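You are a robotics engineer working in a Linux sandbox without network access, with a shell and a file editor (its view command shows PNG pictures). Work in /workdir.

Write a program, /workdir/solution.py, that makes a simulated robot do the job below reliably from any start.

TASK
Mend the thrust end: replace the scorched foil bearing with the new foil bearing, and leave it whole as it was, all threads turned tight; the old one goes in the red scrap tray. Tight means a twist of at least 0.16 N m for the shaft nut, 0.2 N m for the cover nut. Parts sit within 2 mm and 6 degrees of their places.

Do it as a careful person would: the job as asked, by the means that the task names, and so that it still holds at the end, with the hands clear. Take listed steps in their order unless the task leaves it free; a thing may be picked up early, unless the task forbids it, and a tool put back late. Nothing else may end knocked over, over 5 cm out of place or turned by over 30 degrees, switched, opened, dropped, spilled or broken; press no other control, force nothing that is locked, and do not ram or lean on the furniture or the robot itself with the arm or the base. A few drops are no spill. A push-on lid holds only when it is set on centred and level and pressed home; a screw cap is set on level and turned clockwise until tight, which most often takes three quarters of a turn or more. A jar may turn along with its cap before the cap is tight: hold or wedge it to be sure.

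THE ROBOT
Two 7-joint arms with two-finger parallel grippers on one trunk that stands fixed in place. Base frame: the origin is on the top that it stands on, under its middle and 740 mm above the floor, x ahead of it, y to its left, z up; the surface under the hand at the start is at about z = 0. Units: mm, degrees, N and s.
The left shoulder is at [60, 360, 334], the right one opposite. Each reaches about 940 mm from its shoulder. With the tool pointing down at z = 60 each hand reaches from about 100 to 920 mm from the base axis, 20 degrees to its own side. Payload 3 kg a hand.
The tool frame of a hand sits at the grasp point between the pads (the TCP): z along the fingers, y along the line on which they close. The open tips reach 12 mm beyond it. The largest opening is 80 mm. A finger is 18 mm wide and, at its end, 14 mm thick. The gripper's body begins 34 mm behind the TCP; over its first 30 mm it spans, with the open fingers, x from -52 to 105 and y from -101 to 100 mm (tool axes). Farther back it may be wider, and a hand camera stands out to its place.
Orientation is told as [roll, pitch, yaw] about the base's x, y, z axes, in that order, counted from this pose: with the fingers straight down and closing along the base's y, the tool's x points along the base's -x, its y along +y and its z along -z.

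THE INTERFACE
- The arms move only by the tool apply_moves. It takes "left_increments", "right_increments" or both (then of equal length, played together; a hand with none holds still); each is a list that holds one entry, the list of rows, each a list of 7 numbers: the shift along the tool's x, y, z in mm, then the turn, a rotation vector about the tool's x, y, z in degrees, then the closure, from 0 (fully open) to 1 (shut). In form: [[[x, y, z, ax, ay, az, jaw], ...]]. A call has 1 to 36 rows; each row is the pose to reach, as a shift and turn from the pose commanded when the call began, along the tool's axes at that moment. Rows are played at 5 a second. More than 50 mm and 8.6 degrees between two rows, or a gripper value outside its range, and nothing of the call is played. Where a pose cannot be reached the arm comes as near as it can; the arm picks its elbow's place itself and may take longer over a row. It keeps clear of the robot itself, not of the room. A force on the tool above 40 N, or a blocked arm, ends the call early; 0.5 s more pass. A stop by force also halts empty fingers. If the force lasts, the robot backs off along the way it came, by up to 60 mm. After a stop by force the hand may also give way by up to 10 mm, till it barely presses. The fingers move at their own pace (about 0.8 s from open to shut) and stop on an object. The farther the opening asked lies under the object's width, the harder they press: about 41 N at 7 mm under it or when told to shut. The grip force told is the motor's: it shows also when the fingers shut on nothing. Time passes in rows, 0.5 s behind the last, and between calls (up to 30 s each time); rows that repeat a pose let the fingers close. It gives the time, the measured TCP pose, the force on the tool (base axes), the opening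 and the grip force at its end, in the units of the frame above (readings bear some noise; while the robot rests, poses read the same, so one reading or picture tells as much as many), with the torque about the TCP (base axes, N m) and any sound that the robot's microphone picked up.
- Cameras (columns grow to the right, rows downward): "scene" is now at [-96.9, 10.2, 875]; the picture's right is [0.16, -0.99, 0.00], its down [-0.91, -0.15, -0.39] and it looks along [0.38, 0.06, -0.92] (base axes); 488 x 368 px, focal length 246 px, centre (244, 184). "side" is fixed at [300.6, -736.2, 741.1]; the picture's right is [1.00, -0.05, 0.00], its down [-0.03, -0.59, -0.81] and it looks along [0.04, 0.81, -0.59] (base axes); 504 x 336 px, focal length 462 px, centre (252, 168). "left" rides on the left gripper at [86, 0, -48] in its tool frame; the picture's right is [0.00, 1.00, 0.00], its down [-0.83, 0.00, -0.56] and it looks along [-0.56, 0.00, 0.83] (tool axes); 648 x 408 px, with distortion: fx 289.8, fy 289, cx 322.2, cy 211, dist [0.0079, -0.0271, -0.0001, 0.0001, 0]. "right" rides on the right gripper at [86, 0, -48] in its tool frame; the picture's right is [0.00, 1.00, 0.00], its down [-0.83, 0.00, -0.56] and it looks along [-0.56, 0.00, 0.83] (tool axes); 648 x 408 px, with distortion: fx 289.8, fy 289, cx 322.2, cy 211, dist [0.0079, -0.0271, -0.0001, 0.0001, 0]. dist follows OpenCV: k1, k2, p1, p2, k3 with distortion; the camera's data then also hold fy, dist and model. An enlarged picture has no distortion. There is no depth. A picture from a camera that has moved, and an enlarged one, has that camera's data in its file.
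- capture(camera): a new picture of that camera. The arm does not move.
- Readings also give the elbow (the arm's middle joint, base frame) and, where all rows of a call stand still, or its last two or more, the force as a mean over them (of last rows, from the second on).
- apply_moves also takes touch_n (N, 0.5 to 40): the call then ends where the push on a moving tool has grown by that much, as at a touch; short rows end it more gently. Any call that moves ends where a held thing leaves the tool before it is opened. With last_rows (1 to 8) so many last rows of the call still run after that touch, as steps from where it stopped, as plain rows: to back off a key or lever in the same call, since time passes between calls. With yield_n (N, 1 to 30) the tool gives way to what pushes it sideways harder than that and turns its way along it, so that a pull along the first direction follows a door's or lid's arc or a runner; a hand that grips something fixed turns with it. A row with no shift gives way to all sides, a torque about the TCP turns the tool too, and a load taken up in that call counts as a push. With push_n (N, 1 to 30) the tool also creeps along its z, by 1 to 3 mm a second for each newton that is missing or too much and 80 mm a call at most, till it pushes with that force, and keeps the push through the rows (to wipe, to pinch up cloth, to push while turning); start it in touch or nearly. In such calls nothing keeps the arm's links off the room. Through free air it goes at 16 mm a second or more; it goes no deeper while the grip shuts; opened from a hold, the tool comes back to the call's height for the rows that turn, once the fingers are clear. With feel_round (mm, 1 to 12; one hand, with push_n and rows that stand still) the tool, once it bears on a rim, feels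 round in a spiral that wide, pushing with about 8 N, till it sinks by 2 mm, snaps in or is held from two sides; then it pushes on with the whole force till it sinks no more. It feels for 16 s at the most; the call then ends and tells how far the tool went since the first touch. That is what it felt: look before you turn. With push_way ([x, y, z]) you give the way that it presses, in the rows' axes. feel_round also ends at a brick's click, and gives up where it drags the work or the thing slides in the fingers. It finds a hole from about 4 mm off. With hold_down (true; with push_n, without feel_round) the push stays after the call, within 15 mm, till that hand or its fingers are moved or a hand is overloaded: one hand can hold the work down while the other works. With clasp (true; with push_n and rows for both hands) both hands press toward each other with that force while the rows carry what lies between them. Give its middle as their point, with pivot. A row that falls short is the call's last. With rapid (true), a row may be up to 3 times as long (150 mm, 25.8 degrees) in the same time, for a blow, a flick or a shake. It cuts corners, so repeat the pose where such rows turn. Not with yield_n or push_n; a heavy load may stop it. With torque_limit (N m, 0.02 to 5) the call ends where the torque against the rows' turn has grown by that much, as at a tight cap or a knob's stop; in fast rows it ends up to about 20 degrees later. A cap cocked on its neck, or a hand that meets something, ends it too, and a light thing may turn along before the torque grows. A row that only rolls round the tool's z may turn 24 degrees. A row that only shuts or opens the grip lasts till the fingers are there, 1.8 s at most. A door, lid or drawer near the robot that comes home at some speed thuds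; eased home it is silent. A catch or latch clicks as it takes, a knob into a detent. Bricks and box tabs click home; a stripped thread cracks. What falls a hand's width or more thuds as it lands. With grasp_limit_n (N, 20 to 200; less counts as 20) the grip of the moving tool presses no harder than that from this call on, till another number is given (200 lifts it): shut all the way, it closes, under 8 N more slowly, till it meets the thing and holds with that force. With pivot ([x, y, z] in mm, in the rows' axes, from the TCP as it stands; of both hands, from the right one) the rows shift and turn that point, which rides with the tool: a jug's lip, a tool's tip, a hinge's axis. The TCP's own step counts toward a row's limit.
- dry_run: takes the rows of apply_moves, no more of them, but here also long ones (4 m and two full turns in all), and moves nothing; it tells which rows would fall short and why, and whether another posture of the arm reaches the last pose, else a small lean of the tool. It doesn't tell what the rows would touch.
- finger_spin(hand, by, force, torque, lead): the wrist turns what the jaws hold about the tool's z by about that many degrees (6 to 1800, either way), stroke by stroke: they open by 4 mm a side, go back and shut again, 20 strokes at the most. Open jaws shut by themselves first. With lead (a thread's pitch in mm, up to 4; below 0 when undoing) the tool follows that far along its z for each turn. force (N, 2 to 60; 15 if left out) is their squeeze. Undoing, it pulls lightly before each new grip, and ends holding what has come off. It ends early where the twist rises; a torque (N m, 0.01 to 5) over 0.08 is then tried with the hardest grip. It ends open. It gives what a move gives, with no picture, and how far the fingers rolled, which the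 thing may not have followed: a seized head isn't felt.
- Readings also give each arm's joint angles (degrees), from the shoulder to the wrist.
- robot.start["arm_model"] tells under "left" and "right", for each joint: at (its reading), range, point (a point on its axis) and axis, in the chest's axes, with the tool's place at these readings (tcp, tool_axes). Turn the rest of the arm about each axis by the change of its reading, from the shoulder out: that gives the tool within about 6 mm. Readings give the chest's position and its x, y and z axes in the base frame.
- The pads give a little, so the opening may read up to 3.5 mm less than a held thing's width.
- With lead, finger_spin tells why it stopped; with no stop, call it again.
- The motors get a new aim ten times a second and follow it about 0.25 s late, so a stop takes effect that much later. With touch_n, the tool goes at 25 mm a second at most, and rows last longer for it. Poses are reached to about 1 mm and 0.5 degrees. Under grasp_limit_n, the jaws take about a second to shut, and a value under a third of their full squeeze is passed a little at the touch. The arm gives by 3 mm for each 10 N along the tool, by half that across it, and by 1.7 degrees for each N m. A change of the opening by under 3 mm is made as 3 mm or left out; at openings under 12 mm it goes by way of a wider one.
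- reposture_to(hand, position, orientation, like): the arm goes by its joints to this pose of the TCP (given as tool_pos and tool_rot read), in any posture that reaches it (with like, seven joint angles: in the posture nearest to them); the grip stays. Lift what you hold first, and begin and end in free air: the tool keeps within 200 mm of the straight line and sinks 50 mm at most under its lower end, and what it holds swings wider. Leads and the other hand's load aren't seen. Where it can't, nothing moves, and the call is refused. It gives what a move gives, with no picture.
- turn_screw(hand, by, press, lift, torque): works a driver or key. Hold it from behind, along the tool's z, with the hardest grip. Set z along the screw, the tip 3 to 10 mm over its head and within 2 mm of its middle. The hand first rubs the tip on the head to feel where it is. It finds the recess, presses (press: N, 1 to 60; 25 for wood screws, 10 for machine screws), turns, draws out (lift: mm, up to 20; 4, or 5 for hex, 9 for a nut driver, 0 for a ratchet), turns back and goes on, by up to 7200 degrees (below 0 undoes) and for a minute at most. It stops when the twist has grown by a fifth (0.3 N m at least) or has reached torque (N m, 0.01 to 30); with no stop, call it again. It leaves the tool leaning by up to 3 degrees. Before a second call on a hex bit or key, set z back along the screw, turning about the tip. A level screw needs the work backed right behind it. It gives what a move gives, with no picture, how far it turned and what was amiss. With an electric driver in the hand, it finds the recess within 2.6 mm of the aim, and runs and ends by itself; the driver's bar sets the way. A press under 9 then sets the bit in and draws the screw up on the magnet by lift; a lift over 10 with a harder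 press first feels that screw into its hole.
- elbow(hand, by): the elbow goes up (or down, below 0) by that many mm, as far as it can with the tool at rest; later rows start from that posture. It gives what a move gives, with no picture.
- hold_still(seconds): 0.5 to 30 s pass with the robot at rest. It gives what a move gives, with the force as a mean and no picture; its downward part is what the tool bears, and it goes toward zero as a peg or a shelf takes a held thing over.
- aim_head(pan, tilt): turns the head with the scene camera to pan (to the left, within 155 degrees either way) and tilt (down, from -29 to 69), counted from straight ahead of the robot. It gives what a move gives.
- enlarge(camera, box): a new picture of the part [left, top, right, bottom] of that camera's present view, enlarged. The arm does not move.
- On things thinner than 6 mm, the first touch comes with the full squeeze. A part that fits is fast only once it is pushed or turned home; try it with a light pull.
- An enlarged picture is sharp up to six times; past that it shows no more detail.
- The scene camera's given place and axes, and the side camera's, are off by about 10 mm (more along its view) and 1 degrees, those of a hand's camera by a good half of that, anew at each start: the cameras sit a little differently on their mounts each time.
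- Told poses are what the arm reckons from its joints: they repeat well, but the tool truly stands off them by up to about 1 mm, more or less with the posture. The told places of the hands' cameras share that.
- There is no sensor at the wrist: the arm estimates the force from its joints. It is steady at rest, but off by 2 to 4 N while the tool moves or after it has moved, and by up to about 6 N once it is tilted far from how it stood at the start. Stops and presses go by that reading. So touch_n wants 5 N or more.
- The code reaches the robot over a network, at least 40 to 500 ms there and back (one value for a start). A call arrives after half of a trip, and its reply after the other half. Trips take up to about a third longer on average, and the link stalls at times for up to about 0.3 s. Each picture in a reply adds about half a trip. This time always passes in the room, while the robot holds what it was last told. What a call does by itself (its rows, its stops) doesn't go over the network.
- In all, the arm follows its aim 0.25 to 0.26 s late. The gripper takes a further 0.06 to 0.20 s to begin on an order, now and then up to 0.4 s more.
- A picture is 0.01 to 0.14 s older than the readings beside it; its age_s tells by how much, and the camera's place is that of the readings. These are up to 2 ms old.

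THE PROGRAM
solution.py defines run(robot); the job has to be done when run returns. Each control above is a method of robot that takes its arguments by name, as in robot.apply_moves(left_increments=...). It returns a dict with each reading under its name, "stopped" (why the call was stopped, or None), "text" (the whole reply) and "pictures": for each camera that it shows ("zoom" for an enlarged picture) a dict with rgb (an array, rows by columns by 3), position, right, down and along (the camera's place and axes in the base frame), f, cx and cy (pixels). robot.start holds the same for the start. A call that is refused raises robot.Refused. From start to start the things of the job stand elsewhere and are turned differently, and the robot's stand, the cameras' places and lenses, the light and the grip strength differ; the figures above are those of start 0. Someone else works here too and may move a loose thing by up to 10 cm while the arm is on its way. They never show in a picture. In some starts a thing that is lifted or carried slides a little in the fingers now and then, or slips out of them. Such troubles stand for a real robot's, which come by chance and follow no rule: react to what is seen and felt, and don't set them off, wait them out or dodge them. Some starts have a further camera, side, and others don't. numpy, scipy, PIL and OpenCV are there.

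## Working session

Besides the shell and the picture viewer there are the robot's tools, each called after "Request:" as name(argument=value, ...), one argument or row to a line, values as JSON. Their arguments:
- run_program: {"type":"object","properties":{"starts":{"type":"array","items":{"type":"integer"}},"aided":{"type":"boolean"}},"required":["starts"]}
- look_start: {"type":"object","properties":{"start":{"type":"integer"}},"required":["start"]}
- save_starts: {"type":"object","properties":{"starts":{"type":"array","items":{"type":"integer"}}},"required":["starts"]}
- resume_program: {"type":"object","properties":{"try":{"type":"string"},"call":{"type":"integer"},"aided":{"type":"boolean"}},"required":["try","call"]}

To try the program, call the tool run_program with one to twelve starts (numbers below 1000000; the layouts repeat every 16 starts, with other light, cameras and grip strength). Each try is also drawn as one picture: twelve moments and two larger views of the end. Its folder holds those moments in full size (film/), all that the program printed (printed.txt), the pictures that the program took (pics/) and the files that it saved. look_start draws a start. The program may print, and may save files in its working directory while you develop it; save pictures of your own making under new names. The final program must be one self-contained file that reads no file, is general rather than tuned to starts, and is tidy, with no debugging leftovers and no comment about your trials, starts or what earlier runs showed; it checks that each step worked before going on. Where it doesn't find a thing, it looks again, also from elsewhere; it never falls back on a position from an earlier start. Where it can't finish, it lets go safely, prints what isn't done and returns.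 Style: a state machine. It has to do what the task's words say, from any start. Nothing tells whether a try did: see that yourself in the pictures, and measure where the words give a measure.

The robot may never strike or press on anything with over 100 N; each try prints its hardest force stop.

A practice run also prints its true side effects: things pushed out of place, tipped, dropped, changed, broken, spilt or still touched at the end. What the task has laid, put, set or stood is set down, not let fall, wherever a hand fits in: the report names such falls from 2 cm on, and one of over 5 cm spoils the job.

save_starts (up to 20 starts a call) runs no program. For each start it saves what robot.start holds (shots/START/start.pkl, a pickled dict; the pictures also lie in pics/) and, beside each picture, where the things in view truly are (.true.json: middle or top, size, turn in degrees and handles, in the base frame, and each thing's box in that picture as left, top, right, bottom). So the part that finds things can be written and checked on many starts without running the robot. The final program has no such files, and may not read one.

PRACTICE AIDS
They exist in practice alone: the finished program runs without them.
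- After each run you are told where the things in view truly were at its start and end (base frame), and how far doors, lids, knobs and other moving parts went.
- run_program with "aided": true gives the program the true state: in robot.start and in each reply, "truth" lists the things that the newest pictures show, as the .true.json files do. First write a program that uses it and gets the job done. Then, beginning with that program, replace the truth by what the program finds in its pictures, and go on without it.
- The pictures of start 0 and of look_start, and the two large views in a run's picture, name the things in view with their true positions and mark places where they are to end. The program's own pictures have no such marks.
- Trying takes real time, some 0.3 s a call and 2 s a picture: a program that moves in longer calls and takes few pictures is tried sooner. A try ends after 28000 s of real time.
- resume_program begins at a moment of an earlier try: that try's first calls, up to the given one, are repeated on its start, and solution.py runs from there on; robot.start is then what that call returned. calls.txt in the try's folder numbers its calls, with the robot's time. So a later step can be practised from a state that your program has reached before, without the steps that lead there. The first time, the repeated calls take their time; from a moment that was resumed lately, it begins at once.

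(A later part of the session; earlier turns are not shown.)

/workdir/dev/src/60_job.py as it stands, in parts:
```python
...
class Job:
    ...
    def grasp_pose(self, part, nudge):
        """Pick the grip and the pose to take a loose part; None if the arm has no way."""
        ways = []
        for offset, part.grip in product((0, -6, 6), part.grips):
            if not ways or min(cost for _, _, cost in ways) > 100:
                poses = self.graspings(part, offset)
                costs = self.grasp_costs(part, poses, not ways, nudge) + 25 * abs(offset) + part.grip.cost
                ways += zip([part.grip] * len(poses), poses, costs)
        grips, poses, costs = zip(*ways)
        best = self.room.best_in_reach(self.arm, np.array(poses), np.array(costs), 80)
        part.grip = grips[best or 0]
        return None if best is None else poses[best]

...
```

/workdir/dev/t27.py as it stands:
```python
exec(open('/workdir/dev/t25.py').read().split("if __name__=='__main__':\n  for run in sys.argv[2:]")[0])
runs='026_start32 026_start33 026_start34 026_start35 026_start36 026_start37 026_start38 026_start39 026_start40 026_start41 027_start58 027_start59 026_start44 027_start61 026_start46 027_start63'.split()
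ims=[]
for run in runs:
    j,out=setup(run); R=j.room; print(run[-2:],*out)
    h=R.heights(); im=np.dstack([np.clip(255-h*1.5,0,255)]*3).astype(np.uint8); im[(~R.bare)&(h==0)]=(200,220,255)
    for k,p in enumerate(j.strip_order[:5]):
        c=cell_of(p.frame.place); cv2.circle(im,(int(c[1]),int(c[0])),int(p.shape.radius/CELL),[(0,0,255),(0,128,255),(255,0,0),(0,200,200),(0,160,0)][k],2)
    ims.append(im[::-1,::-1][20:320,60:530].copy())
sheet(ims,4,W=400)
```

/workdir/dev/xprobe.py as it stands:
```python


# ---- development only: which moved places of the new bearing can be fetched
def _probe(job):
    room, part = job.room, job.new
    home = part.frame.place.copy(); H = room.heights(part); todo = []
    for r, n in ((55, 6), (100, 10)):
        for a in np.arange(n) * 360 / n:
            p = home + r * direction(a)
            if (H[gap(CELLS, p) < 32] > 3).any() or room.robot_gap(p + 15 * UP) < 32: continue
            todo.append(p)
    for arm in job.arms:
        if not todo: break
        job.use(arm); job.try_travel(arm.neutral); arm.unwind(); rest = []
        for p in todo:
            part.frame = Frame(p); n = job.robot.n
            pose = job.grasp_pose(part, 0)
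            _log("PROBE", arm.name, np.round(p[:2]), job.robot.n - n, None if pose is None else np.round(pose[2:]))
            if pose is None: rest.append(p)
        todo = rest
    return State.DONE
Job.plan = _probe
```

Request:
run_program(
  starts=[10,15,7,11,2,1,6,4],
)

```text
start 10: the program ran to its end; ended at 165 s after 347 calls; force stops 0; side effects: none; picture: runs/031_start10/film.png
truly, at the start (base frame, mm): new foil bearing middle [178.0, 190.0, 15.0], turned -164.0 degrees; thrust cover middle [310.0, 20.0, 110.0], turned -90.0 degrees; cover nut middle [310.0, 73.0, 135.0], turned -90.0 degrees; cover nut middle [310.0, -33.0, 135.0], turned -90.0 degrees; thrust scrap top [300.0, 340.0, 4.0], turned -90.0 degrees; leaflet middle [535.0, 120.0, 133.0], turned -94.0 degrees; red scrap tray middle [300.0, 340.0, 18.0], turned -90.0 degrees
truly, at the end (base frame, mm): new foil bearing middle [178.0, 190.0, 15.0], turned -164.0 degrees; thrust cover middle [310.0, 20.0, 110.0], turned -90.0 degrees; cover nut middle [310.0, 73.0, 135.0], turned -90.0 degrees; cover nut middle [310.0, -33.0, 135.0], turned -90.0 degrees; thrust scrap top [300.0, 340.0, 4.0], turned -90.0 degrees; leaflet middle [535.0, 120.0, 133.0], turned -94.0 degrees
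t 163.4 real 272 calls 347

start 15: the program ran to its end; ended at 172 s after 216 calls; force stops 0; side effects: none; picture: runs/031_start15/film.png
truly, at the start (base frame, mm): new foil bearing middle [105.0, 204.0, 15.0], turned 105.0 degrees; thrust cover middle [310.0, 20.0, 110.0], turned -90.0 degrees; cover nut middle [310.0, 73.0, 135.0], turned -90.0 degrees; cover nut middle [310.0, -33.0, 135.0], turned -90.0 degrees; thrust scrap top [300.0, 340.0, 4.0], turned -90.0 degrees; leaflet middle [604.0, -29.0, 133.0], turned -96.0 degrees; red scrap tray middle [300.0, 340.0, 18.0], turned -90.0 degrees
truly, at the end (base frame, mm): new foil bearing middle [105.0, 204.0, 15.0], turned 105.0 degrees; thrust cover middle [310.0, 20.0, 110.0], turned -90.0 degrees; cover nut middle [310.0, 73.0, 135.0], turned -90.0 degrees; cover nut middle [310.0, -33.0, 135.0], turned -90.0 degrees; thrust scrap top [300.0, 340.0, 4.0], turned -90.0 degrees
t 170.2 real 218 calls 216

start 7: the program ran to its end; ended at 126 s after 293 calls; force stops 0; side effects: none; picture: runs/031_start7/film.png
truly, at the start (base frame, mm): new foil bearing middle [123.0, 151.0, 15.0], turned 60.0 degrees; thrust cover middle [260.0, -30.0, 110.0], turned -90.0 degrees; cover nut middle [260.0, 23.0, 135.0], turned -90.0 degrees; cover nut middle [260.0, -83.0, 135.0], turned -90.0 degrees; thrust scrap top [250.0, 290.0, 4.0], turned -90.0 degrees; leaflet middle [494.0, -35.0, 133.0], turned -102.0 degrees
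truly, at the end (base frame, mm): new foil bearing middle [123.0, 151.0, 15.0], turned 60.0 degrees; thrust cover middle [260.0, -30.0, 110.0], turned -90.0 degrees; cover nut middle [260.0, 23.0, 135.0], turned -90.0 degrees; cover nut middle [260.0, -83.0, 135.0], turned -90.0 degrees; thrust scrap top [250.0, 290.0, 4.0], turned -90.0 degrees
t 86.9 real 222 calls 293

start 11: the program ran to its end; ended at 111 s after 149 calls; force stops 0; side effects: none; picture: runs/031_start11/film.png
truly, at the start (base frame, mm): new foil bearing middle [154.0, 126.0, 15.0], turned 170.0 degrees; thrust cover middle [310.0, 120.0, 110.0], turned -90.0 degrees; cover nut middle [310.0, 173.0, 135.0], turned -90.0 degrees; cover nut middle [310.0, 67.0, 135.0], turned -90.0 degrees; thrust scrap top [300.0, 440.0, 4.0], turned -90.0 degrees; leaflet middle [585.0, 173.0, 133.0], turned -100.0 degrees; red scrap tray middle [300.0, 440.0, 18.0], turned -90.0 degrees
truly, at the end (base frame, mm): new foil bearing middle [154.0, 126.0, 15.0], turned 170.0 degrees; thrust cover middle [310.0, 120.0, 110.0], turned -90.0 degrees; cover nut middle [310.0, 173.0, 135.0], turned -90.0 degrees; cover nut middle [310.0, 67.0, 135.0], turned -90.0 degrees; thrust scrap top [300.0, 440.0, 4.0], turned -90.0 degrees
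t 88.3 real 159 calls 149

start 2: the program ran to its end; ended at 106 s after 89 calls; force stops 0; side effects: none; picture: runs/031_start2/film.png
truly, at the start (base frame, mm): new foil bearing middle [117.0, 48.0, 15.0], turned -20.0 degrees; thrust cover middle [260.0, -30.0, 110.0], turned -90.0 degrees; cover nut middle [260.0, 23.0, 135.0], turned -90.0 degrees; cover nut middle [260.0, -83.0, 135.0], turned -90.0 degrees; thrust scrap top [250.0, 290.0, 4.0], turned -90.0 degrees; leaflet middle [549.0, -28.0, 133.0], turned -94.0 degrees
truly, at the end (base frame, mm): new foil bearing middle [117.0, 48.0, 15.0], turned -20.0 degrees; thrust cover middle [260.0, -30.0, 110.0], turned -90.0 degrees; cover nut middle [260.0, 23.0, 135.0], turned -90.0 degrees; cover nut middle [260.0, -83.0, 135.0], turned -90.0 degrees; thrust scrap top [250.0, 290.0, 4.0], turned -90.0 degrees
t 92.1 real 126 calls 89

start 1: the program ran to its end; ended at 117 s after 122 calls; force stops 0; side effects: none; picture: runs/031_start1/film.png
truly, at the start (base frame, mm): new foil bearing middle [155.0, 93.0, 15.0], turned -50.0 degrees; thrust cover middle [310.0, 20.0, 110.0], turned -90.0 degrees; cover nut middle [310.0, 73.0, 135.0], turned -90.0 degrees; cover nut middle [310.0, -33.0, 135.0], turned -90.0 degrees; thrust scrap top [300.0, 340.0, 4.0], turned -90.0 degrees; leaflet middle [616.0, 35.0, 133.0], turned -94.0 degrees; red scrap tray middle [300.0, 340.0, 18.0], turned -90.0 degrees
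truly, at the end (base frame, mm): new foil bearing middle [155.0, 93.0, 15.0], turned -50.0 degrees; thrust cover middle [310.0, 20.0, 110.0], turned -90.0 degrees; cover nut middle [310.0, 73.0, 135.0], turned -90.0 degrees; cover nut middle [310.0, -33.0, 135.0], turned -90.0 degrees; thrust scrap top [300.0, 340.0, 4.0], turned -90.0 degrees
t 92.0 real 138 calls 122

start 6: the program ran to its end; ended at 121 s after 125 calls; force stops 0; side effects: none; picture: runs/031_start6/film.png
truly, at the start (base frame, mm): new foil bearing middle [120.0, 21.0, 15.0], turned 111.0 degrees; thrust cover middle [260.0, -30.0, 110.0], turned -90.0 degrees; cover nut middle [260.0, 23.0, 135.0], turned -90.0 degrees; cover nut middle [260.0, -83.0, 135.0], turned -90.0 degrees; thrust scrap top [250.0, 290.0, 4.0], turned -90.0 degrees; leaflet middle [484.0, -113.0, 133.0], turned -102.0 degrees; red scrap tray middle [250.0, 290.0, 18.0], turned -90.0 degrees
truly, at the end (base frame, mm): new foil bearing middle [120.0, 21.0, 15.0], turned 111.0 degrees; thrust cover middle [260.0, -30.0, 110.0], turned -90.0 degrees; cover nut middle [260.0, 23.0, 135.0], turned -90.0 degrees; cover nut middle [260.0, -83.0, 135.0], turned -90.0 degrees; thrust scrap top [250.0, 290.0, 4.0], turned -90.0 degrees; leaflet middle [484.0, -113.0, 133.0], turned -102.0 degrees
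t 94.3 real 156 calls 125

start 4: the program ran to its end; ended at 95 s after 56 calls; force stops 0; side effects: none; picture: runs/031_start4/film.png
truly, at the start (base frame, mm): new foil bearing middle [150.0, 51.0, 15.0], turned -27.0 degrees; thrust cover middle [310.0, 20.0, 110.0], turned -90.0 degrees; cover nut middle [310.0, 73.0, 135.0], turned -90.0 degrees; cover nut middle [310.0, -33.0, 135.0], turned -90.0 degrees; thrust scrap top [325.0, 202.0, 4.0], turned 55.0 degrees; leaflet middle [541.0, 5.0, 133.0], turned -86.0 degrees; red scrap tray middle [325.0, 202.0, 18.0], turned 55.0 degrees
truly, at the end (base frame, mm): new foil bearing middle [150.0, 51.0, 15.0], turned -27.0 degrees; thrust cover middle [310.0, 20.0, 110.0], turned -90.0 degrees; cover nut middle [310.0, 73.0, 135.0], turned -90.0 degrees; cover nut middle [310.0, -33.0, 135.0], turned -90.0 degrees; thrust scrap top [325.0, 202.0, 4.0], turned 55.0 degrees
t 88.2 real 111 calls 56
```

```bash
cd /workdir; for n in 10 15 7 11 2 1 6 4; do echo "# $n"; grep PROBE runs/031_start$n/log.txt | sed -e 's/PROBE //; s/\.//g; s/  */ /g; s/right/R/; s/left/L/' | tr '\n' ';'; echo; done
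```

```text
# 10
R [233 189] 1 [30 70 -0 0];R [206 237] 54 [ 30 185 -1 10];R [151 237] 80 None;R [123 189] 67 [30 55 8 -6];R [151 142] 1 [30 75 -0 0];R [206 142] 1 [30 95 -0 -0];R [278 189] 1 [30 65 -0 0];R [209 284] 26 [ 30 185 -1 10];R [ 78 189] 63 [30 80 10 -2];R [ 97 130] 1 [30 85 -0 0];R [147 94] 1 [ 30 105 -0 -0];L [151 237] 2 [ 29 -75 48 13];
# 15
R [161 205] 1 [30 75 -0 0];R [133 253] 80 None;R [ 51 205] 1 [30 90 -0 0];R [ 78 157] 1 [30 85 -0 0];R [133 157] 1 [30 80 -0 0];R [206 205] 1 [30 70 -0 0];R [187 264] 56 [ 30 170 2 10];R [ 6 205] 1 [30 90 -0 0];R [ 25 146] 19 [ 30 270 0 -0];R [ 75 110] 1 [30 85 -0 0];R [137 110] 1 [30 90 -0 0];R [187 146] 1 [30 90 -0 0];L [133 253] 3 [ 29 -75 48 13];
# 7
R [179 151] 1 [30 75 -0 0];R [151 199] 1 [30 65 -0 0];R [ 96 199] 62 [ 30 140 6 8];R [ 69 151] 1 [30 85 -0 0];R [ 96 104] 1 [30 85 -0 0];R [151 104] 1 [30 90 -0 0];R [224 151] 1 [30 70 -0 0];R [154 247] 38 [ 30 170 3 20];R [ 43 210] 65 [30 65 9 -4];R [ 24 151] 12 [ 30 210 0 -0];R [43 93] 63 [30 95 10 1];R [93 56] 1 [ 30 175 -0 -0];R [204 93] 1 [30 80 -0 0];
# 11
R [183 174] 1 [30 5 -0 0];R [128 174] 1 [ 30 105 -0 -0];R [100 127] 1 [30 80 -0 0];R [128 79] 1 [30 70 -0 0];R [183 79] 1 [30 10 -0 0];R [186 222] 34 [30 -5 1 10];R [125 222] 60 [30 75 10 -3];R [ 75 185] 1 [30 85 -0 0];R [ 55 127] 1 [30 90 -0 0];R [75 68] 1 [30 80 -0 0];R [125 32] 1 [30 75 -0 0];R [186 32] 1 [30 45 -0 0];
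# 2
R [146 95] 1 [30 95 -0 -0];R [91 95] 1 [30 85 -0 0];R [91 -0] 1 [ 30 145 -0 -0];R [199 106] 1 [30 80 -0 0];R [149 142] 1 [30 75 -0 0];R [ 88 142] 1 [30 85 -0 0];R [ 38 106] 37 [ 30 270 0 -0];R [ 88 -48] 1 [ 30 140 -0 -0];
# 1
R [183 140] 1 [30 90 -0 0];R [128 140] 1 [30 80 -0 0];R [100 93] 1 [30 80 -0 0];R [128 45] 1 [ 30 120 -0 -0];R [183 45] 1 [30 10 -0 0];R [236 151] 1 [30 85 -0 0];R [186 188] 1 [30 75 -0 0];R [124 188] 66 [30 55 8 -6];R [ 74 151] 1 [30 85 -0 0];R [55 93] 1 [30 90 -0 0];R [124 -2] 1 [ 30 140 -0 -0];R [186 -2] 1 [30 5 -0 0];
# 6
R [93 68] 1 [30 90 -0 0];R [ 93 -27] 1 [ 30 135 -0 -0];R [151 116] 1 [30 80 -0 0];R [ 90 116] 1 [30 85 -0 0];R [40 79] 71 [ 30 95 -20 -2];R [ 90 -75] 5 [ 30 140 -13 -15];
# 4
R [177 98] 1 [30 5 -0 0];R [122 98] 1 [30 80 -0 0];R [94 50] 1 [30 80 -0 0];R [122 3] 1 [ 30 145 -0 -0];R [177 3] 1 [30 20 -0 0];R [180 145] 1 [30 85 -0 0];R [118 145] 1 [30 80 -0 0];R [ 68 109] 1 [30 85 -0 0];R [118 -45] 2 [30 90 -0 0];R [180 -45] 1 [30 25 -0 0];
```

```bash
cd /workdir; sed -i 's/np.array(poses), np.array(costs), 80)/np.array(poses), np.array(costs), 150)/' dev/src/60_job.py; grep -n "np.array(costs), " dev/src/60_job.py
python3 dev/t27.py 2>&1 | tail -18 | cut -c1-200; dev/build.sh dev
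```

```text
491:        best = self.room.best_in_reach(self.arm, np.array(poses), np.array(costs), 150)
32 ri360,-210/85 le180,90/276 co370,140/87 sh410,-320/32 ru490,-350/-49
33 ri320,170/214 le390,180/145 co350,-180/156 sh250,160/283 ru440,-290/58
34 ri230,120/230 le330,-200/108 co360,150/103 sh160,140/302 ru410,-370/16
35 ri330,140/108 le350,210/107 co410,-300/-81 sh330,-200/21 ru150,140/282
36 ri200,130/230 le240,-110/211 co350,-180/107 sh410,-320/59 ru490,-360/-17
37 ri320,180/125 le180,100/257 co320,-180/91 sh220,-100/198 ru400,210/49
38 ri270,120/159 le200,130/230 co410,200/39 sh130,140/301 ru410,-460/-98
39 ri260,120/166 le330,140/102 co440,-430/-133 sh190,100/230 ru380,210/69
40 ri230,120/222 le360,-180/112 co360,150/90 sh370,-250/107 ru410,-360/74
41 ri430,-330/54 le470,130/58 co370,-220/125 sh180,30/337 ru510,-370/-29
58 ri300,170/140 le300,-140/119 co400,-260/11 sh350,220/93 ru540,-240/-127
59 ri410,-150/21 le210,0/243 co300,-90/140 sh480,-160/-50 ru380,-230/37
44 ri310,230/175 le310,-170/113 co440,170/37 sh350,-230/64 ru410,-490/-36
61 ri400,-70/173 le390,40/200 co370,-200/183 sh350,100/249 ru430,130/175
46 ri180,110/262 le380,210/49 co370,-200/125 sh410,-320/105 ru460,-390/67
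63 ri320,170/206 le390,180/138 co350,-180/142 sh240,150/284 ru400,-310/80
1851 lines
```

Request:
run_program(
  starts=[90,96,97,98,99,100,101,102,103,104,105,106],
)

```text
start 90: the program ran to its end; ended at 1727 s after 746 calls; force stops 0; side effects: none; picture: runs/032_start90/film.png
truly, at the start (base frame, mm): new foil bearing middle [178.0, 190.0, 15.0], turned -164.0 degrees; thrust cover middle [310.0, 20.0, 110.0], turned -90.0 degrees; cover nut middle [310.0, 73.0, 135.0], turned -90.0 degrees; cover nut middle [310.0, -33.0, 135.0], turned -90.0 degrees; thrust scrap top [300.0, 340.0, 4.0], turned -90.0 degrees; leaflet middle [535.0, 120.0, 133.0], turned -94.0 degrees; red scrap tray middle [300.0, 340.0, 18.0], turned -90.0 degrees
truly, at the end (base frame, mm): new foil bearing middle [310.0, 20.0, 69.0], turned -173.0 degrees; thrust cover middle [311.0, 20.0, 110.0], turned -90.0 degrees; cover nut middle [310.0, 73.0, 136.0], turned 80.0 degrees; cover nut middle [310.0, -33.0, 135.0], turned -85.0 degrees; scorched foil bearing middle [300.0, 340.0, 19.0], turned -3.0 degrees; thrust scrap top [300.0, 340.0, 4.0], turned -90.0 degrees; leaflet middle [535.0, 120.0, 133.0], turned -94.0 degrees; size fifty lip seal middle [125.0, -180.0, 5.0], turned -79.0 degrees; red scrap tray middle [300.0, 340.0, 18.0], turned -90.0 degrees
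the shaft nut holds 0.16 N m
seat (cover): the held thing left the tool
stow (cover): the held thing left the tool
stow (cover): the held thing left the tool
stow (cover): the held thing left the tool
the right cover nut holds 0.2 N m
the left cover nut holds 0.2 N m
The bearing is replaced and the thrust end is whole.
t 1726.5 real 1612 calls 746

start 96: the program ran to its end; ended at 1119 s after 467 calls; force stops 0; side effects: none; picture: runs/032_start96/film.png
truly, at the start (base frame, mm): new foil bearing middle [301.0, -141.0, 15.0], turned 56.0 degrees; thrust cover middle [260.0, -30.0, 110.0], turned -90.0 degrees; cover nut middle [260.0, 23.0, 135.0], turned -90.0 degrees; cover nut middle [260.0, -83.0, 135.0], turned -90.0 degrees; thrust scrap top [205.0, 213.0, 4.0], turned -76.0 degrees; leaflet middle [552.0, 11.0, 133.0], turned -92.0 degrees
truly, at the end (base frame, mm): new foil bearing middle [260.0, -30.0, 69.0], turned 91.0 degrees; thrust cover middle [261.0, -30.0, 110.0], turned -90.0 degrees; cover nut middle [260.0, 23.0, 136.0], turned 79.0 degrees; cover nut middle [260.0, -83.0, 135.0], turned -54.0 degrees; scorched foil bearing middle [197.0, 218.0, 19.0], turned -67.0 degrees; thrust scrap top [205.0, 213.0, 4.0], turned -76.0 degrees; leaflet middle [552.0, 11.0, 133.0], turned -92.0 degrees; red scrap tray middle [205.0, 213.0, 18.0], turned -76.0 degrees; size fifty lip seal middle [75.0, -230.0, 5.0], turned -79.0 degrees
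the shaft nut holds 0.16 N m
the right cover nut holds 0.2 N m
the left cover nut holds 0.2 N m
The bearing is replaced and the thrust end is whole.
t 1119.2 real 1019 calls 467

start 97: the program ran to its end; ended at 952 s after 472 calls; force stops 0; side effects: none; picture: runs/032_start97/film.png
truly, at the start (base frame, mm): new foil bearing middle [155.0, 93.0, 15.0], turned -50.0 degrees; thrust cover middle [310.0, 20.0, 110.0], turned -90.0 degrees; cover nut middle [310.0, 73.0, 135.0], turned -90.0 degrees; cover nut middle [310.0, -33.0, 135.0], turned -90.0 degrees; thrust scrap top [300.0, 340.0, 4.0], turned -90.0 degrees; leaflet middle [616.0, 35.0, 133.0], turned -94.0 degrees; red scrap tray middle [300.0, 340.0, 18.0], turned -90.0 degrees
truly, at the end (base frame, mm): new foil bearing middle [310.0, 20.0, 69.0], turned -67.0 degrees; thrust cover middle [310.0, 20.0, 110.0], turned -90.0 degrees; cover nut middle [310.0, 73.0, 136.0], turned -27.0 degrees; cover nut middle [310.0, -33.0, 135.0], turned -120.0 degrees; scorched foil bearing middle [299.0, 341.0, 19.0], turned -80.0 degrees; thrust scrap top [300.0, 340.0, 4.0], turned -90.0 degrees; leaflet middle [616.0, 35.0, 133.0], turned -94.0 degrees; size fifty lip seal middle [125.0, -180.0, 5.0], turned -79.0 degrees; red scrap tray middle [300.0, 340.0, 18.0], turned -90.0 degrees
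the shaft nut holds 0.16 N m
the right cover nut holds 0.2 N m
the left cover nut holds 0.2 N m
The bearing is replaced and the thrust end is whole.
t 952.3 real 918 calls 472

start 98: the program ran to its end; ended at 984 s after 472 calls; force stops 0; side effects: none; picture: runs/032_start98/film.png
truly, at the start (base frame, mm): new foil bearing middle [117.0, 48.0, 15.0], turned -20.0 degrees; thrust cover middle [260.0, -30.0, 110.0], turned -90.0 degrees; cover nut middle [260.0, 23.0, 135.0], turned -90.0 degrees; cover nut middle [260.0, -83.0, 135.0], turned -90.0 degrees; thrust scrap top [250.0, 290.0, 4.0], turned -90.0 degrees; leaflet middle [549.0, -28.0, 133.0], turned -94.0 degrees
truly, at the end (base frame, mm): new foil bearing middle [260.0, -30.0, 69.0], turned -39.0 degrees; thrust cover middle [260.0, -30.0, 110.0], turned -90.0 degrees; cover nut middle [260.0, 23.0, 136.0], turned -52.0 degrees; cover nut middle [260.0, -83.0, 135.0], turned -102.0 degrees; scorched foil bearing middle [249.0, 289.0, 19.0], turned -70.0 degrees; thrust scrap top [250.0, 290.0, 4.0], turned -90.0 degrees; leaflet middle [549.0, -28.0, 133.0], turned -94.0 degrees; size fifty lip seal middle [75.0, -230.0, 5.0], turned -79.0 degrees; red scrap tray middle [250.0, 290.0, 18.0], turned -90.0 degrees
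stow (left cover nut): the held thing left the tool
the shaft nut holds 0.16 N m
the right cover nut holds 0.2 N m
the left cover nut holds 0.2 N m
The bearing is replaced and the thrust end is whole.
t 984.0 real 919 calls 472

start 99: the program ran to its end; ended at 964 s after 500 calls; force stops 1, the hardest at 40 N; side effects: none; picture: runs/032_start99/film.png
truly, at the start (base frame, mm): new foil bearing middle [248.0, 129.0, 15.0], turned 146.0 degrees; thrust cover middle [260.0, -30.0, 110.0], turned -90.0 degrees; cover nut middle [260.0, 23.0, 135.0], turned -90.0 degrees; cover nut middle [260.0, -83.0, 135.0], turned -90.0 degrees; thrust scrap top [250.0, 290.0, 4.0], turned -90.0 degrees; leaflet middle [527.0, 80.0, 133.0], turned -105.0 degrees
truly, at the end (base frame, mm): new foil bearing middle [260.0, -30.0, 69.0], turned 147.0 degrees; thrust cover middle [260.0, -30.0, 110.0], turned -90.0 degrees; cover nut middle [260.0, 23.0, 136.0], turned 21.0 degrees; cover nut middle [260.0, -83.0, 135.0], turned 53.0 degrees; scorched foil bearing middle [250.0, 290.0, 19.0], turned -77.0 degrees; thrust scrap top [250.0, 290.0, 4.0], turned -90.0 degrees; leaflet middle [527.0, 80.0, 133.0], turned -105.0 degrees; size fifty lip seal middle [75.0, -230.0, 5.0], turned -79.0 degrees; red scrap tray middle [250.0, 290.0, 18.0], turned -90.0 degrees
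unscrew (left cover nut): the held thing left the tool
lift_off (scorched bearing): the held thing left the tool
the shaft nut holds 0.16 N m
the right cover nut holds 0.2 N m
the left cover nut holds 0.2 N m
The bearing is replaced and the thrust end is whole.
t 963.8 real 952 calls 500

start 100: the program ran to its end; ended at 974 s after 484 calls; force stops 0; side effects: none; picture: runs/032_start100/film.png
truly, at the start (base frame, mm): new foil bearing middle [150.0, 51.0, 15.0], turned -27.0 degrees; thrust cover middle [310.0, 20.0, 110.0], turned -90.0 degrees; cover nut middle [310.0, 73.0, 135.0], turned -90.0 degrees; cover nut middle [310.0, -33.0, 135.0], turned -90.0 degrees; thrust scrap top [325.0, 202.0, 4.0], turned 55.0 degrees; leaflet middle [541.0, 5.0, 133.0], turned -86.0 degrees; red scrap tray middle [325.0, 202.0, 18.0], turned 55.0 degrees
truly, at the end (base frame, mm): new foil bearing middle [310.0, 20.0, 69.0], turned -17.0 degrees; thrust cover middle [311.0, 20.0, 110.0], turned -90.0 degrees; cover nut middle [310.0, 73.0, 136.0], turned -51.0 degrees; cover nut middle [310.0, -33.0, 135.0], turned -3.0 degrees; scorched foil bearing middle [324.0, 205.0, 19.0], turned -100.0 degrees; thrust scrap top [325.0, 202.0, 4.0], turned 55.0 degrees; leaflet middle [541.0, 5.0, 133.0], turned -86.0 degrees; red scrap tray middle [325.0, 202.0, 18.0], turned 55.0 degrees; size fifty lip seal middle [125.0, -180.0, 5.0], turned -79.0 degrees
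fetch (shaft nut): the held thing left the tool
the shaft nut holds 0.16 N m
the right cover nut holds 0.2 N m
the left cover nut holds 0.2 N m
The bearing is replaced and the thrust end is whole.
t 974.0 real 931 calls 484

start 101: the program ran to its end; ended at 1070 s after 469 calls; force stops 0; side effects: none; picture: runs/032_start101/film.png
truly, at the start (base frame, mm): new foil bearing middle [233.0, 168.0, 15.0], turned -86.0 degrees; thrust cover middle [310.0, 20.0, 110.0], turned -90.0 degrees; cover nut middle [310.0, 73.0, 135.0], turned -90.0 degrees; cover nut middle [310.0, -33.0, 135.0], turned -90.0 degrees; thrust scrap top [300.0, 340.0, 4.0], turned -90.0 degrees; leaflet middle [520.0, -72.0, 133.0], turned -96.0 degrees; red scrap tray middle [300.0, 340.0, 18.0], turned -90.0 degrees
truly, at the end (base frame, mm): new foil bearing middle [310.0, 20.0, 69.0], turned -62.0 degrees; thrust cover middle [310.0, 19.0, 110.0], turned -90.0 degrees; cover nut middle [310.0, 73.0, 135.0], turned 7.0 degrees; cover nut middle [310.0, -33.0, 136.0], turned 18.0 degrees; scorched foil bearing middle [299.0, 339.0, 19.0], turned -79.0 degrees; thrust scrap top [300.0, 340.0, 4.0], turned -90.0 degrees; leaflet middle [520.0, -72.0, 133.0], turned -96.0 degrees; size fifty lip seal middle [125.0, -180.0, 5.0], turned -79.0 degrees; red scrap tray middle [300.0, 340.0, 18.0], turned -90.0 degrees
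the shaft nut holds 0.16 N m
the right cover nut holds 0.2 N m
the left cover nut holds 0.2 N m
The bearing is replaced and the thrust end is whole.
t 1069.5 real 981 calls 469

start 102: the program ran to its end; ended at 1105 s after 529 calls; force stops 0; side effects: none; picture: runs/032_start102/film.png
truly, at the start (base frame, mm): new foil bearing middle [120.0, 21.0, 15.0], turned 111.0 degrees; thrust cover middle [260.0, -30.0, 110.0], turned -90.0 degrees; cover nut middle [260.0, 23.0, 135.0], turned -90.0 degrees; cover nut middle [260.0, -83.0, 135.0], turned -90.0 degrees; thrust scrap top [250.0, 290.0, 4.0], turned -90.0 degrees; leaflet middle [484.0, -114.0, 133.0], turned -102.0 degrees
truly, at the end (base frame, mm): thrust cover middle [260.0, -30.0, 110.0], turned -90.0 degrees; cover nut middle [260.0, 23.0, 136.0], turned 59.0 degrees; cover nut middle [260.0, -83.0, 135.0], turned -66.0 degrees; scorched foil bearing middle [251.0, 291.0, 19.0], turned -70.0 degrees; thrust scrap top [250.0, 290.0, 4.0], turned -90.0 degrees; leaflet middle [484.0, -114.0, 133.0], turned -102.0 degrees; size fifty lip seal middle [75.0, -230.0, 5.0], turned -79.0 degrees; red scrap tray middle [250.0, 290.0, 18.0], turned -90.0 degrees
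fetch (shaft nut): it is not where it was
the shaft nut holds 0.16 N m
the right cover nut holds 0.2 N m
the left cover nut holds 0.2 N m
The bearing is replaced and the thrust end is whole.
t 1105.0 real 1038 calls 529

start 103: the program ran to its end; ended at 1384 s after 678 calls; force stops 0; side effects: none; picture: runs/032_start103/film.png
truly, at the start (base frame, mm): new foil bearing middle [123.0, 151.0, 15.0], turned 60.0 degrees; thrust cover middle [260.0, -30.0, 110.0], turned -90.0 degrees; cover nut middle [260.0, 23.0, 135.0], turned -90.0 degrees; cover nut middle [260.0, -83.0, 135.0], turned -90.0 degrees; thrust scrap top [250.0, 290.0, 4.0], turned -90.0 degrees; leaflet middle [494.0, -35.0, 133.0], turned -102.0 degrees; red scrap tray middle [250.0, 290.0, 18.0], turned -90.0 degrees
truly, at the end (base frame, mm): new foil bearing middle [260.0, -30.0, 69.0], turned -73.0 degrees; thrust cover middle [260.0, -30.0, 110.0], turned -90.0 degrees; cover nut middle [260.0, 23.0, 136.0], turned -36.0 degrees; cover nut middle [260.0, -83.0, 135.0], turned -116.0 degrees; scorched foil bearing middle [250.0, 290.0, 19.0], turned 0.0 degrees; thrust scrap top [250.0, 290.0, 4.0], turned -90.0 degrees; leaflet middle [494.0, -35.0, 133.0], turned -102.0 degrees; size fifty lip seal middle [75.0, -230.0, 5.0], turned -79.0 degrees; red scrap tray middle [250.0, 290.0, 18.0], turned -90.0 degrees
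the shaft nut holds 0.16 N m
the right cover nut holds 0.2 N m
the left cover nut holds 0.2 N m
The bearing is replaced and the thrust end is whole.
t 1383.3 real 1307 calls 678

start 104: the program ran to its end; ended at 1243 s after 550 calls; force stops 0; side effects: none; picture: runs/032_start104/film.png
truly, at the start (base frame, mm): new foil bearing middle [255.0, -188.0, 15.0], turned 33.0 degrees; thrust cover middle [260.0, -30.0, 110.0], turned -90.0 degrees; cover nut middle [260.0, 23.0, 135.0], turned -90.0 degrees; cover nut middle [260.0, -83.0, 135.0], turned -90.0 degrees; thrust scrap top [250.0, 290.0, 4.0], turned -90.0 degrees; leaflet middle [561.0, -31.0, 133.0], turned -86.0 degrees
truly, at the end (base frame, mm): new foil bearing middle [260.0, -30.0, 69.0], turned -154.0 degrees; thrust cover middle [260.0, -30.0, 110.0], turned -90.0 degrees; cover nut middle [260.0, 23.0, 136.0], turned -23.0 degrees; cover nut middle [260.0, -83.0, 135.0], turned -66.0 degrees; scorched foil bearing middle [250.0, 290.0, 19.0], turned 0.0 degrees; thrust scrap top [250.0, 290.0, 4.0], turned -90.0 degrees; leaflet middle [561.0, -31.0, 133.0], turned -86.0 degrees; size fifty lip seal middle [75.0, -230.0, 5.0], turned -79.0 degrees; red scrap tray middle [250.0, 290.0, 18.0], turned -90.0 degrees
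fetch (shaft nut): the fingers shut to 0 mm
the shaft nut holds 0.16 N m
the right cover nut holds 0.2 N m
the left cover nut holds 0.2 N m
The bearing is replaced and the thrust end is whole.
t 1242.9 real 1123 calls 550

start 105: the program ran to its end; ended at 1060 s after 530 calls; force stops 1, the hardest at 40 N; side effects: none; picture: runs/032_start105/film.png
truly, at the start (base frame, mm): new foil bearing middle [223.0, 107.0, 15.0], turned -119.0 degrees; thrust cover middle [310.0, -30.0, 110.0], turned -90.0 degrees; cover nut middle [310.0, 23.0, 135.0], turned -90.0 degrees; cover nut middle [310.0, -83.0, 135.0], turned -90.0 degrees; thrust scrap top [346.0, 134.0, 4.0], turned 102.0 degrees; leaflet middle [614.0, -18.0, 133.0], turned -95.0 degrees; red scrap tray middle [346.0, 134.0, 18.0], turned 102.0 degrees
truly, at the end (base frame, mm): new foil bearing middle [310.0, -30.0, 69.0], turned -163.0 degrees; thrust cover middle [309.0, -30.0, 110.0], turned -90.0 degrees; cover nut middle [310.0, 23.0, 136.0], turned -54.0 degrees; cover nut middle [310.0, -83.0, 136.0], turned -49.0 degrees; scorched foil bearing middle [346.0, 134.0, 19.0], turned -90.0 degrees; thrust scrap top [346.0, 134.0, 4.0], turned 102.0 degrees; red scrap tray middle [346.0, 134.0, 18.0], turned 102.0 degrees; leaflet middle [614.0, -18.0, 133.0], turned -95.0 degrees; size fifty lip seal middle [125.0, -230.0, 5.0], turned -79.0 degrees
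fetch (new bearing): it is not where it was
the shaft nut holds 0.16 N m
the right cover nut holds 0.2 N m
the left cover nut holds 0.2 N m
The bearing is replaced and the thrust end is whole.
t 1060.3 real 1024 calls 530

start 106: the program ran to its end; ended at 1169 s after 536 calls; force stops 1, the hardest at 40 N; side effects: none; picture: runs/032_start106/film.png
truly, at the start (base frame, mm): new foil bearing middle [178.0, 190.0, 15.0], turned -164.0 degrees; thrust cover middle [310.0, 20.0, 110.0], turned -90.0 degrees; cover nut middle [310.0, 73.0, 135.0], turned -90.0 degrees; cover nut middle [310.0, -33.0, 135.0], turned -90.0 degrees; thrust scrap top [300.0, 340.0, 4.0], turned -90.0 degrees; leaflet middle [535.0, 120.0, 133.0], turned -94.0 degrees; red scrap tray middle [300.0, 340.0, 18.0], turned -90.0 degrees
truly, at the end (base frame, mm): new foil bearing middle [310.0, 20.0, 69.0], turned -179.0 degrees; thrust cover middle [310.0, 20.0, 110.0], turned -90.0 degrees; cover nut middle [310.0, 73.0, 136.0], turned 58.0 degrees; cover nut middle [310.0, -33.0, 135.0], turned -79.0 degrees; scorched foil bearing middle [300.0, 339.0, 19.0], turned -80.0 degrees; thrust scrap top [300.0, 340.0, 4.0], turned -90.0 degrees; leaflet middle [535.0, 120.0, 133.0], turned -94.0 degrees; size fifty lip seal middle [125.0, -180.0, 5.0], turned -79.0 degrees; red scrap tray middle [300.0, 340.0, 18.0], turned -90.0 degrees
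stow (runner): the held thing left the tool
seat (shaft nut): the held thing left the tool
the shaft nut holds 0.16 N m
the right cover nut holds 0.2 N m
the left cover nut holds 0.2 N m
The bearing is replaced and the thrust end is whole.
t 1169.1 real 1064 calls 536
```

```bash
cd /workdir; cp -r dev/src dev/src_v8
cat dev/sumup.py | head -30; python3 dev/drops.py 032 | cut -c1-330; grep -h "limit at" runs/032_start*/log.txt | cut -c1-200
```

```text
import sys,glob,re
for d in sorted(glob.glob(f'/workdir/runs/{sys.argv[1]}_start*'),key=lambda x:int(x.split('start')[1])):
    L=open(d+'/log.txt').read().split('\n'); n=0; out=[]
    for i,l in enumerate(L):
        m=re.match(r'(\d+) ',l)
        if m: n=int(m[1])
        if l.startswith('!!') and 'replaced' not in l:
            t=re.sub(r'the (right|left) arm stopped short: stopped in row \d+ \(\w+ hand\): ','',l[3:]); t=re.sub(r'; the commanded.*|\(the readings.*','',t)
            tr=next((x for x in L[i:i+14] if 'truth' in x),'') if 'left the tool' in t else ''
            out.append(f'[{n}] {t[:110]} {tr.strip()[6:]}')
        if 'heard' in l and 'left the tool' not in l: out.append(f'[{n}] '+re.search(r"heard[^']*",l)[0])
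    print(d.split('/')[-1]+f' calls {n}',*out[:int(sys.argv[2]) if len(sys.argv)>2 else 8],sep='\n   ' if out else ' ')
# 032_start90
    !339 the shaft nut holds 0.16 N m
    !351 seat (cover): the held thing left the tool cover(627,-212,34)t90?
    !420 stow (cover): the held thing left the tool cover(352,-284,35)t90?
    !489 stow (cover): the held thing left the tool cover(382,-291,35)t89?
    !555 stow (cover): the held thing left the tool cover(516,-388,40)t0?
    !687 the right cover nut holds 0.2 N m
    !741 the left cover nut holds 0.2 N m
    !743 The bearing is replaced and the thrust end is whole.
# 032_start96
    !336 the shaft nut holds 0.16 N m
    !411 the right cover nut holds 0.2 N m
    !462 the left cover nut holds 0.2 N m
    !464 The bearing is replaced and the thrust end is whole.
# 032_start97
    !338 the shaft nut holds 0.16 N m
    !410 the right cover nut holds 0.2 N m
    !467 the left cover nut holds 0.2 N m
    !469 The bearing is replaced and the thrust end is whole.
# 032_start98
    !125 stow (left cover nut): the held thing left the tool left(337,-179,8)t0?
    !347 the shaft nut holds 0.16 N m
    !416 the right cover nut holds 0.2 N m
    !467 the left cover nut holds 0.2 N m
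    !469 The bearing is replaced and the thrust end is whole.
# 032_start99
    !117 unscrew (left cover nut): the held thing left the tool left(260,22,141)t0P?
    !252 lift_off (scorched bearing): the held thing left the tool scorc(260,-31,69)t0P?
    !374 the shaft nut holds 0.16 N m
    !443 the right cover nut holds 0.2 N m
    !494 the left cover nut holds 0.2 N m
    !497 The bearing is replaced and the thrust end is whole.
# 032_start100
    !295 fetch (shaft nut): the held thing left the tool shaft(152,140,8)t0?
    !356 the shaft nut holds 0.16 N m
    !428 the right cover nut holds 0.2 N m
    !479 the left cover nut holds 0.2 N m
    !481 The bearing is replaced and the thrust end is whole.
# 032_start101
    !338 the shaft nut holds 0.16 N m
    !410 the right cover nut holds 0.2 N m
    !464 the left cover nut holds 0.2 N m
    !466 The bearing is replaced and the thrust end is whole.
# 032_start102
    !298 fetch (shaft nut): it is not where it was shaft(189,196,8)t0?
    !403 the shaft nut holds 0.16 N m
    !472 the right cover nut holds 0.2 N m
    !523 the left cover nut holds 0.2 N m
    !526 The bearing is replaced and the thrust end is whole.
# 032_start103
    !550 the shaft nut holds 0.16 N m
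    !622 the right cover nut holds 0.2 N m
    !673 the left cover nut holds 0.2 N m
    !675 The bearing is replaced and the thrust end is whole.
# 032_start104
    !319 fetch (shaft nut): the fingers shut to 0 mm shaft(423,-207,8)t0?
    !424 the shaft nut holds 0.16 N m
    !493 the right cover nut holds 0.2 N m
    !544 the left cover nut holds 0.2 N m
    !547 The bearing is replaced and the thrust end is whole.
# 032_start105
    !254 fetch (new bearing): it is not where it was new(238,163,15)t0?
    !399 the shaft nut holds 0.16 N m
    !471 the right cover nut holds 0.2 N m
    !525 the left cover nut holds 0.2 N m
    !527 The bearing is replaced and the thrust end is whole.
# 032_start106
    !221 stow (runner): the held thing left the tool runne(539,-239,10)t0?
    !303 seat (shaft nut): the held thing left the tool shaft(343,226,8)t0?
    !408 the shaft nut holds 0.16 N m
    !480 the right cover nut holds 0.2 N m
    !531 the left cover nut holds 0.2 N m
    !533 The bearing is replaced and the thrust end is whole.
82 t=173.1 r n=22 {'touch_n': 8} p [469.9, 129.7, 15.6] [-0.1, 0.0, 9.9] F [-1.1, -1.8, 0.8] Tz 0.02 w 24.5 g 41.5 ['stopped in row 15 (right hand): the force on the tool passed its limit at 40 N (the
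267 t=580.4 r n=5 {'touch_n': 8} p [310.4, 19.5, 84.5] [0.0, 0.1, 124.2] F [0.3, 1.3, -2.5] Tz 0.17 w 48.8 g 48.9 ['stopped in row 2 (right hand): the force on the tool passed its limit at 40 N (the r
295 t=560.3 r n=28 {'touch_n': 14} p [259.8, -30.7, 84.4] [0.0, -0.1, 135.8] F [1.4, 1.7, -2.3] Tz 0.0 w 48.8 g 50.8 ['stopped in row 19 (right hand): the force on the tool passed its limit at 40 N (t
```

```bash
cd /workdir; grep "^==\|GRASP\|^!!\|LIES" runs/032_start103/log.txt | sed -e 's/ real.*//' | cut -c1-110 | sed -n '4,70p' | paste -sd'|' | sed 's/== //g' | fold -w 3000; echo; grep "^==\|GRASP\|^!!\|LIES" runs/032_start90/log.txt | sed -e 's/ real.*//' | cut -c1-110 | sed -n '/shaft nut holds/,$p' | sed 's/== //g; s/  */ /g' | paste -sd'|' | fold -w 3000
```

```text
UNSCREW right cover nut t 78.4|STOW right cover nut t 176.4|UNSCREW left cover nut t 191.6|STOW left cover nut t 283.1|LIFT_OFF cover t 297.4|STOW cover t 311.7|RECORD new bearing t 327.7|UNSCREW shaft nut t 372.6|STOW shaft nut t 455.8|LIFT_OFF runner t 470.0|STOW runner t 483.8|LIFT_OFF scorched bearing t 501.2|SCRAP scorched bearing t 523.1|FETCH new bearing t 539.1|   GRASP right 0 [126.67 151.98  29.33  25.   -16.9   36.25] (30.5, 49, 62, 0.0) 3.2s|STOW new bearing t 579.5|SEARCH new bearing t 599.6|LIES new(640,-362,15)t0?|FETCH new bearing t 611.5|   GRASP right 0 [ 640.47 -364.04   29.83   95.     29.89    2.61] (30.5, 49, 62, 0.0) 1.2s|STOW new bearing t 632.0|SEARCH new bearing t 648.4|LIES new(670,-298,15)t0?|FETCH new bearing t 657.1|   GRASP right 0 [ 672.76 -300.81   28.71  -40.     32.14   38.3 ] (30.5, 49, 62, 0.0) 1.2s|STOW new bearing t 681.9|SEARCH new bearing t 727.5|LIES new(611,-241,15)t0?|FETCH new bearing t 741.1|   GRASP right 0 [ 611.86 -244.57   28.71  -70.     46.98   17.1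 ] (30.5, 49, 62, 0.0) 1.1s|STOW new bearing t 767.1|SEARCH new bearing t 780.4|LIES new(570,-320,15)t0?|FETCH new bearing t 792.4|   GRASP right 0 [ 573.29 -322.64   28.71  -35.     28.68   40.96] (30.5, 49, 62, 0.0) 1.2s|STOW new bearing t 817.3|SEARCH new bearing t 830.5|LIES new(670,-421,15)t0?|FETCH new bearing t 841.7|   GRASP right 0 [ 671.2  -422.62   30.2   120.     17.32   10.  ] (30.5, 49, 62, 0.0) 1.2s|STOW new bearing t 861.4|SEARCH new bearing t 877.5|LIES new(672,-511,15)t0?|FETCH new bearing t 887.5|   GRASP right 0 [ 671.69 -511.27   30.5    80.     -0.      0.  ] (30.5, 49, 62, 0.0) 0.4s|SEAT new bearing t 905.9|FETCH runner t 937.7|   GRASP right 0 [ 551.32 -460.4    20.5    30.     -0.      0.  ] (20.5, 23.5, 40, 0.0) 0.4s|SEAT runner t 956.7|FETCH shaft nut t 976.8|   GRASP right 0 [201.29 109.65  14.5  155.    -0.    -0.  ] (14.5, 25, 34, 0.0) 0.4s|SEAT shaft nut t 994.3|TIGHTEN shaft nut t 1004.7|!! the shaft nut holds 0.16 N m|FETCH cover t 1092.2|   GRASP right 0 [ 419.77 -400.53   73.     90.     -0.      0.  ] (73, 25.5, 42, 0.0) 0.5s|SEAT cover t 1111.0|FETCH right cover nut t 1129.4|   GRASP right 0 [270.76 120.1   14.5  230.     0.    -0.  ] (14.5, 25, 34, 0.0) 0.4s|SEAT right cover nut t 1156.7|TIGHTEN right cover nut t 1169.0|!! the right cover nut holds 0.2 N m|FETCH left cover nut t 1255.8|   GRASP right 0 [330.46 159.24  14.5  155.    -0.    -0.  ] (14.5, 25, 34, 0.0) 0.5s|SEAT left cover nut t 1272.5|TIGHTEN left cover nut t 1283.5|!! the left cover nut holds 0.2 N m

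!! the shaft nut holds 0.16 N m|FETCH cover t 762.9| GRASP right 0 [ 400.5 -259.35 73. 90. -0. 0. ] (73, 25.5, 42, 0.0) 0.5s|SEAT cover t 782.5|!! seat (cover): the held thing left the tool|RECOVER cover t 785.2|SEARCH cover t 797.4|LIES cover(627,-212,34)t90?|FETCH cover t 908.8| GRASP right 0 [ 590.75 -203.19 38. -8.63 -4.5 -29.66] (80, 25.5, 42, 0.0) 4.9s|STOW cover t 955.8|!! stow (cover): the held thing left the tool|RECOVER cover t 960.8|SEARCH cover t 965.4|LIES cover(352,-284,35)t90?|FETCH cover t 1078.0| GRASP right 0 [ 371.51 -251.13 38.84 59.49 -34.46 20.31] (80, 25.5, 42, 0.0) 5.4s|STOW cover t 1116.0|!! stow (cover): the held thing left the tool|RECOVER cover t 1119.7|SEARCH cover t 1124.4|LIES cover(382,-291,35)t89?|FETCH cover t 1237.0| GRASP right 0 [ 386.25 -252.6 39.87 84.16 -39.79 4.07] (80, 25.5, 42, 0.0) 5.6s|STOW cover t 1267.6|!! stow (cover): the held thing left the tool|RECOVER cover t 1272.3|SEARCH cover t 1277.0|LIES cover(516,-388,40)t0?|FETCH cover t 1390.4| GRASP right 0 [ 516.05 -388.01 73. 190. 0. -0. ] (73, 25.5, 42, 0.0) 0.5s|SEAT cover t 1424.9|FETCH right cover nut t 1443.8| GRASP right 0 [300.67 171.51 14.5 240. 0. -0. ] (14.5, 25, 34, 0.0) 0.4s|SEAT right cover nut t 1463.8|TIGHTEN right cover nut t 1484.3|!! the right cover nut holds 0.2 N m|FETCH left cover nut t 1584.1| GRASP right 0 [ 291.06 -130.24 14.5 120. -0. -0. ] (14.5, 25, 34, 0.0) 0.5s|SEAT left cover nut t 1602.5|TIGHTEN left cover nut t 1621.9|!! the left cover nut holds 0.2 N m|INSPECT left cover nut t 1713.8|RETIRE t 1721.9|!! The bearing is replaced and the thrust end is whole.
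```

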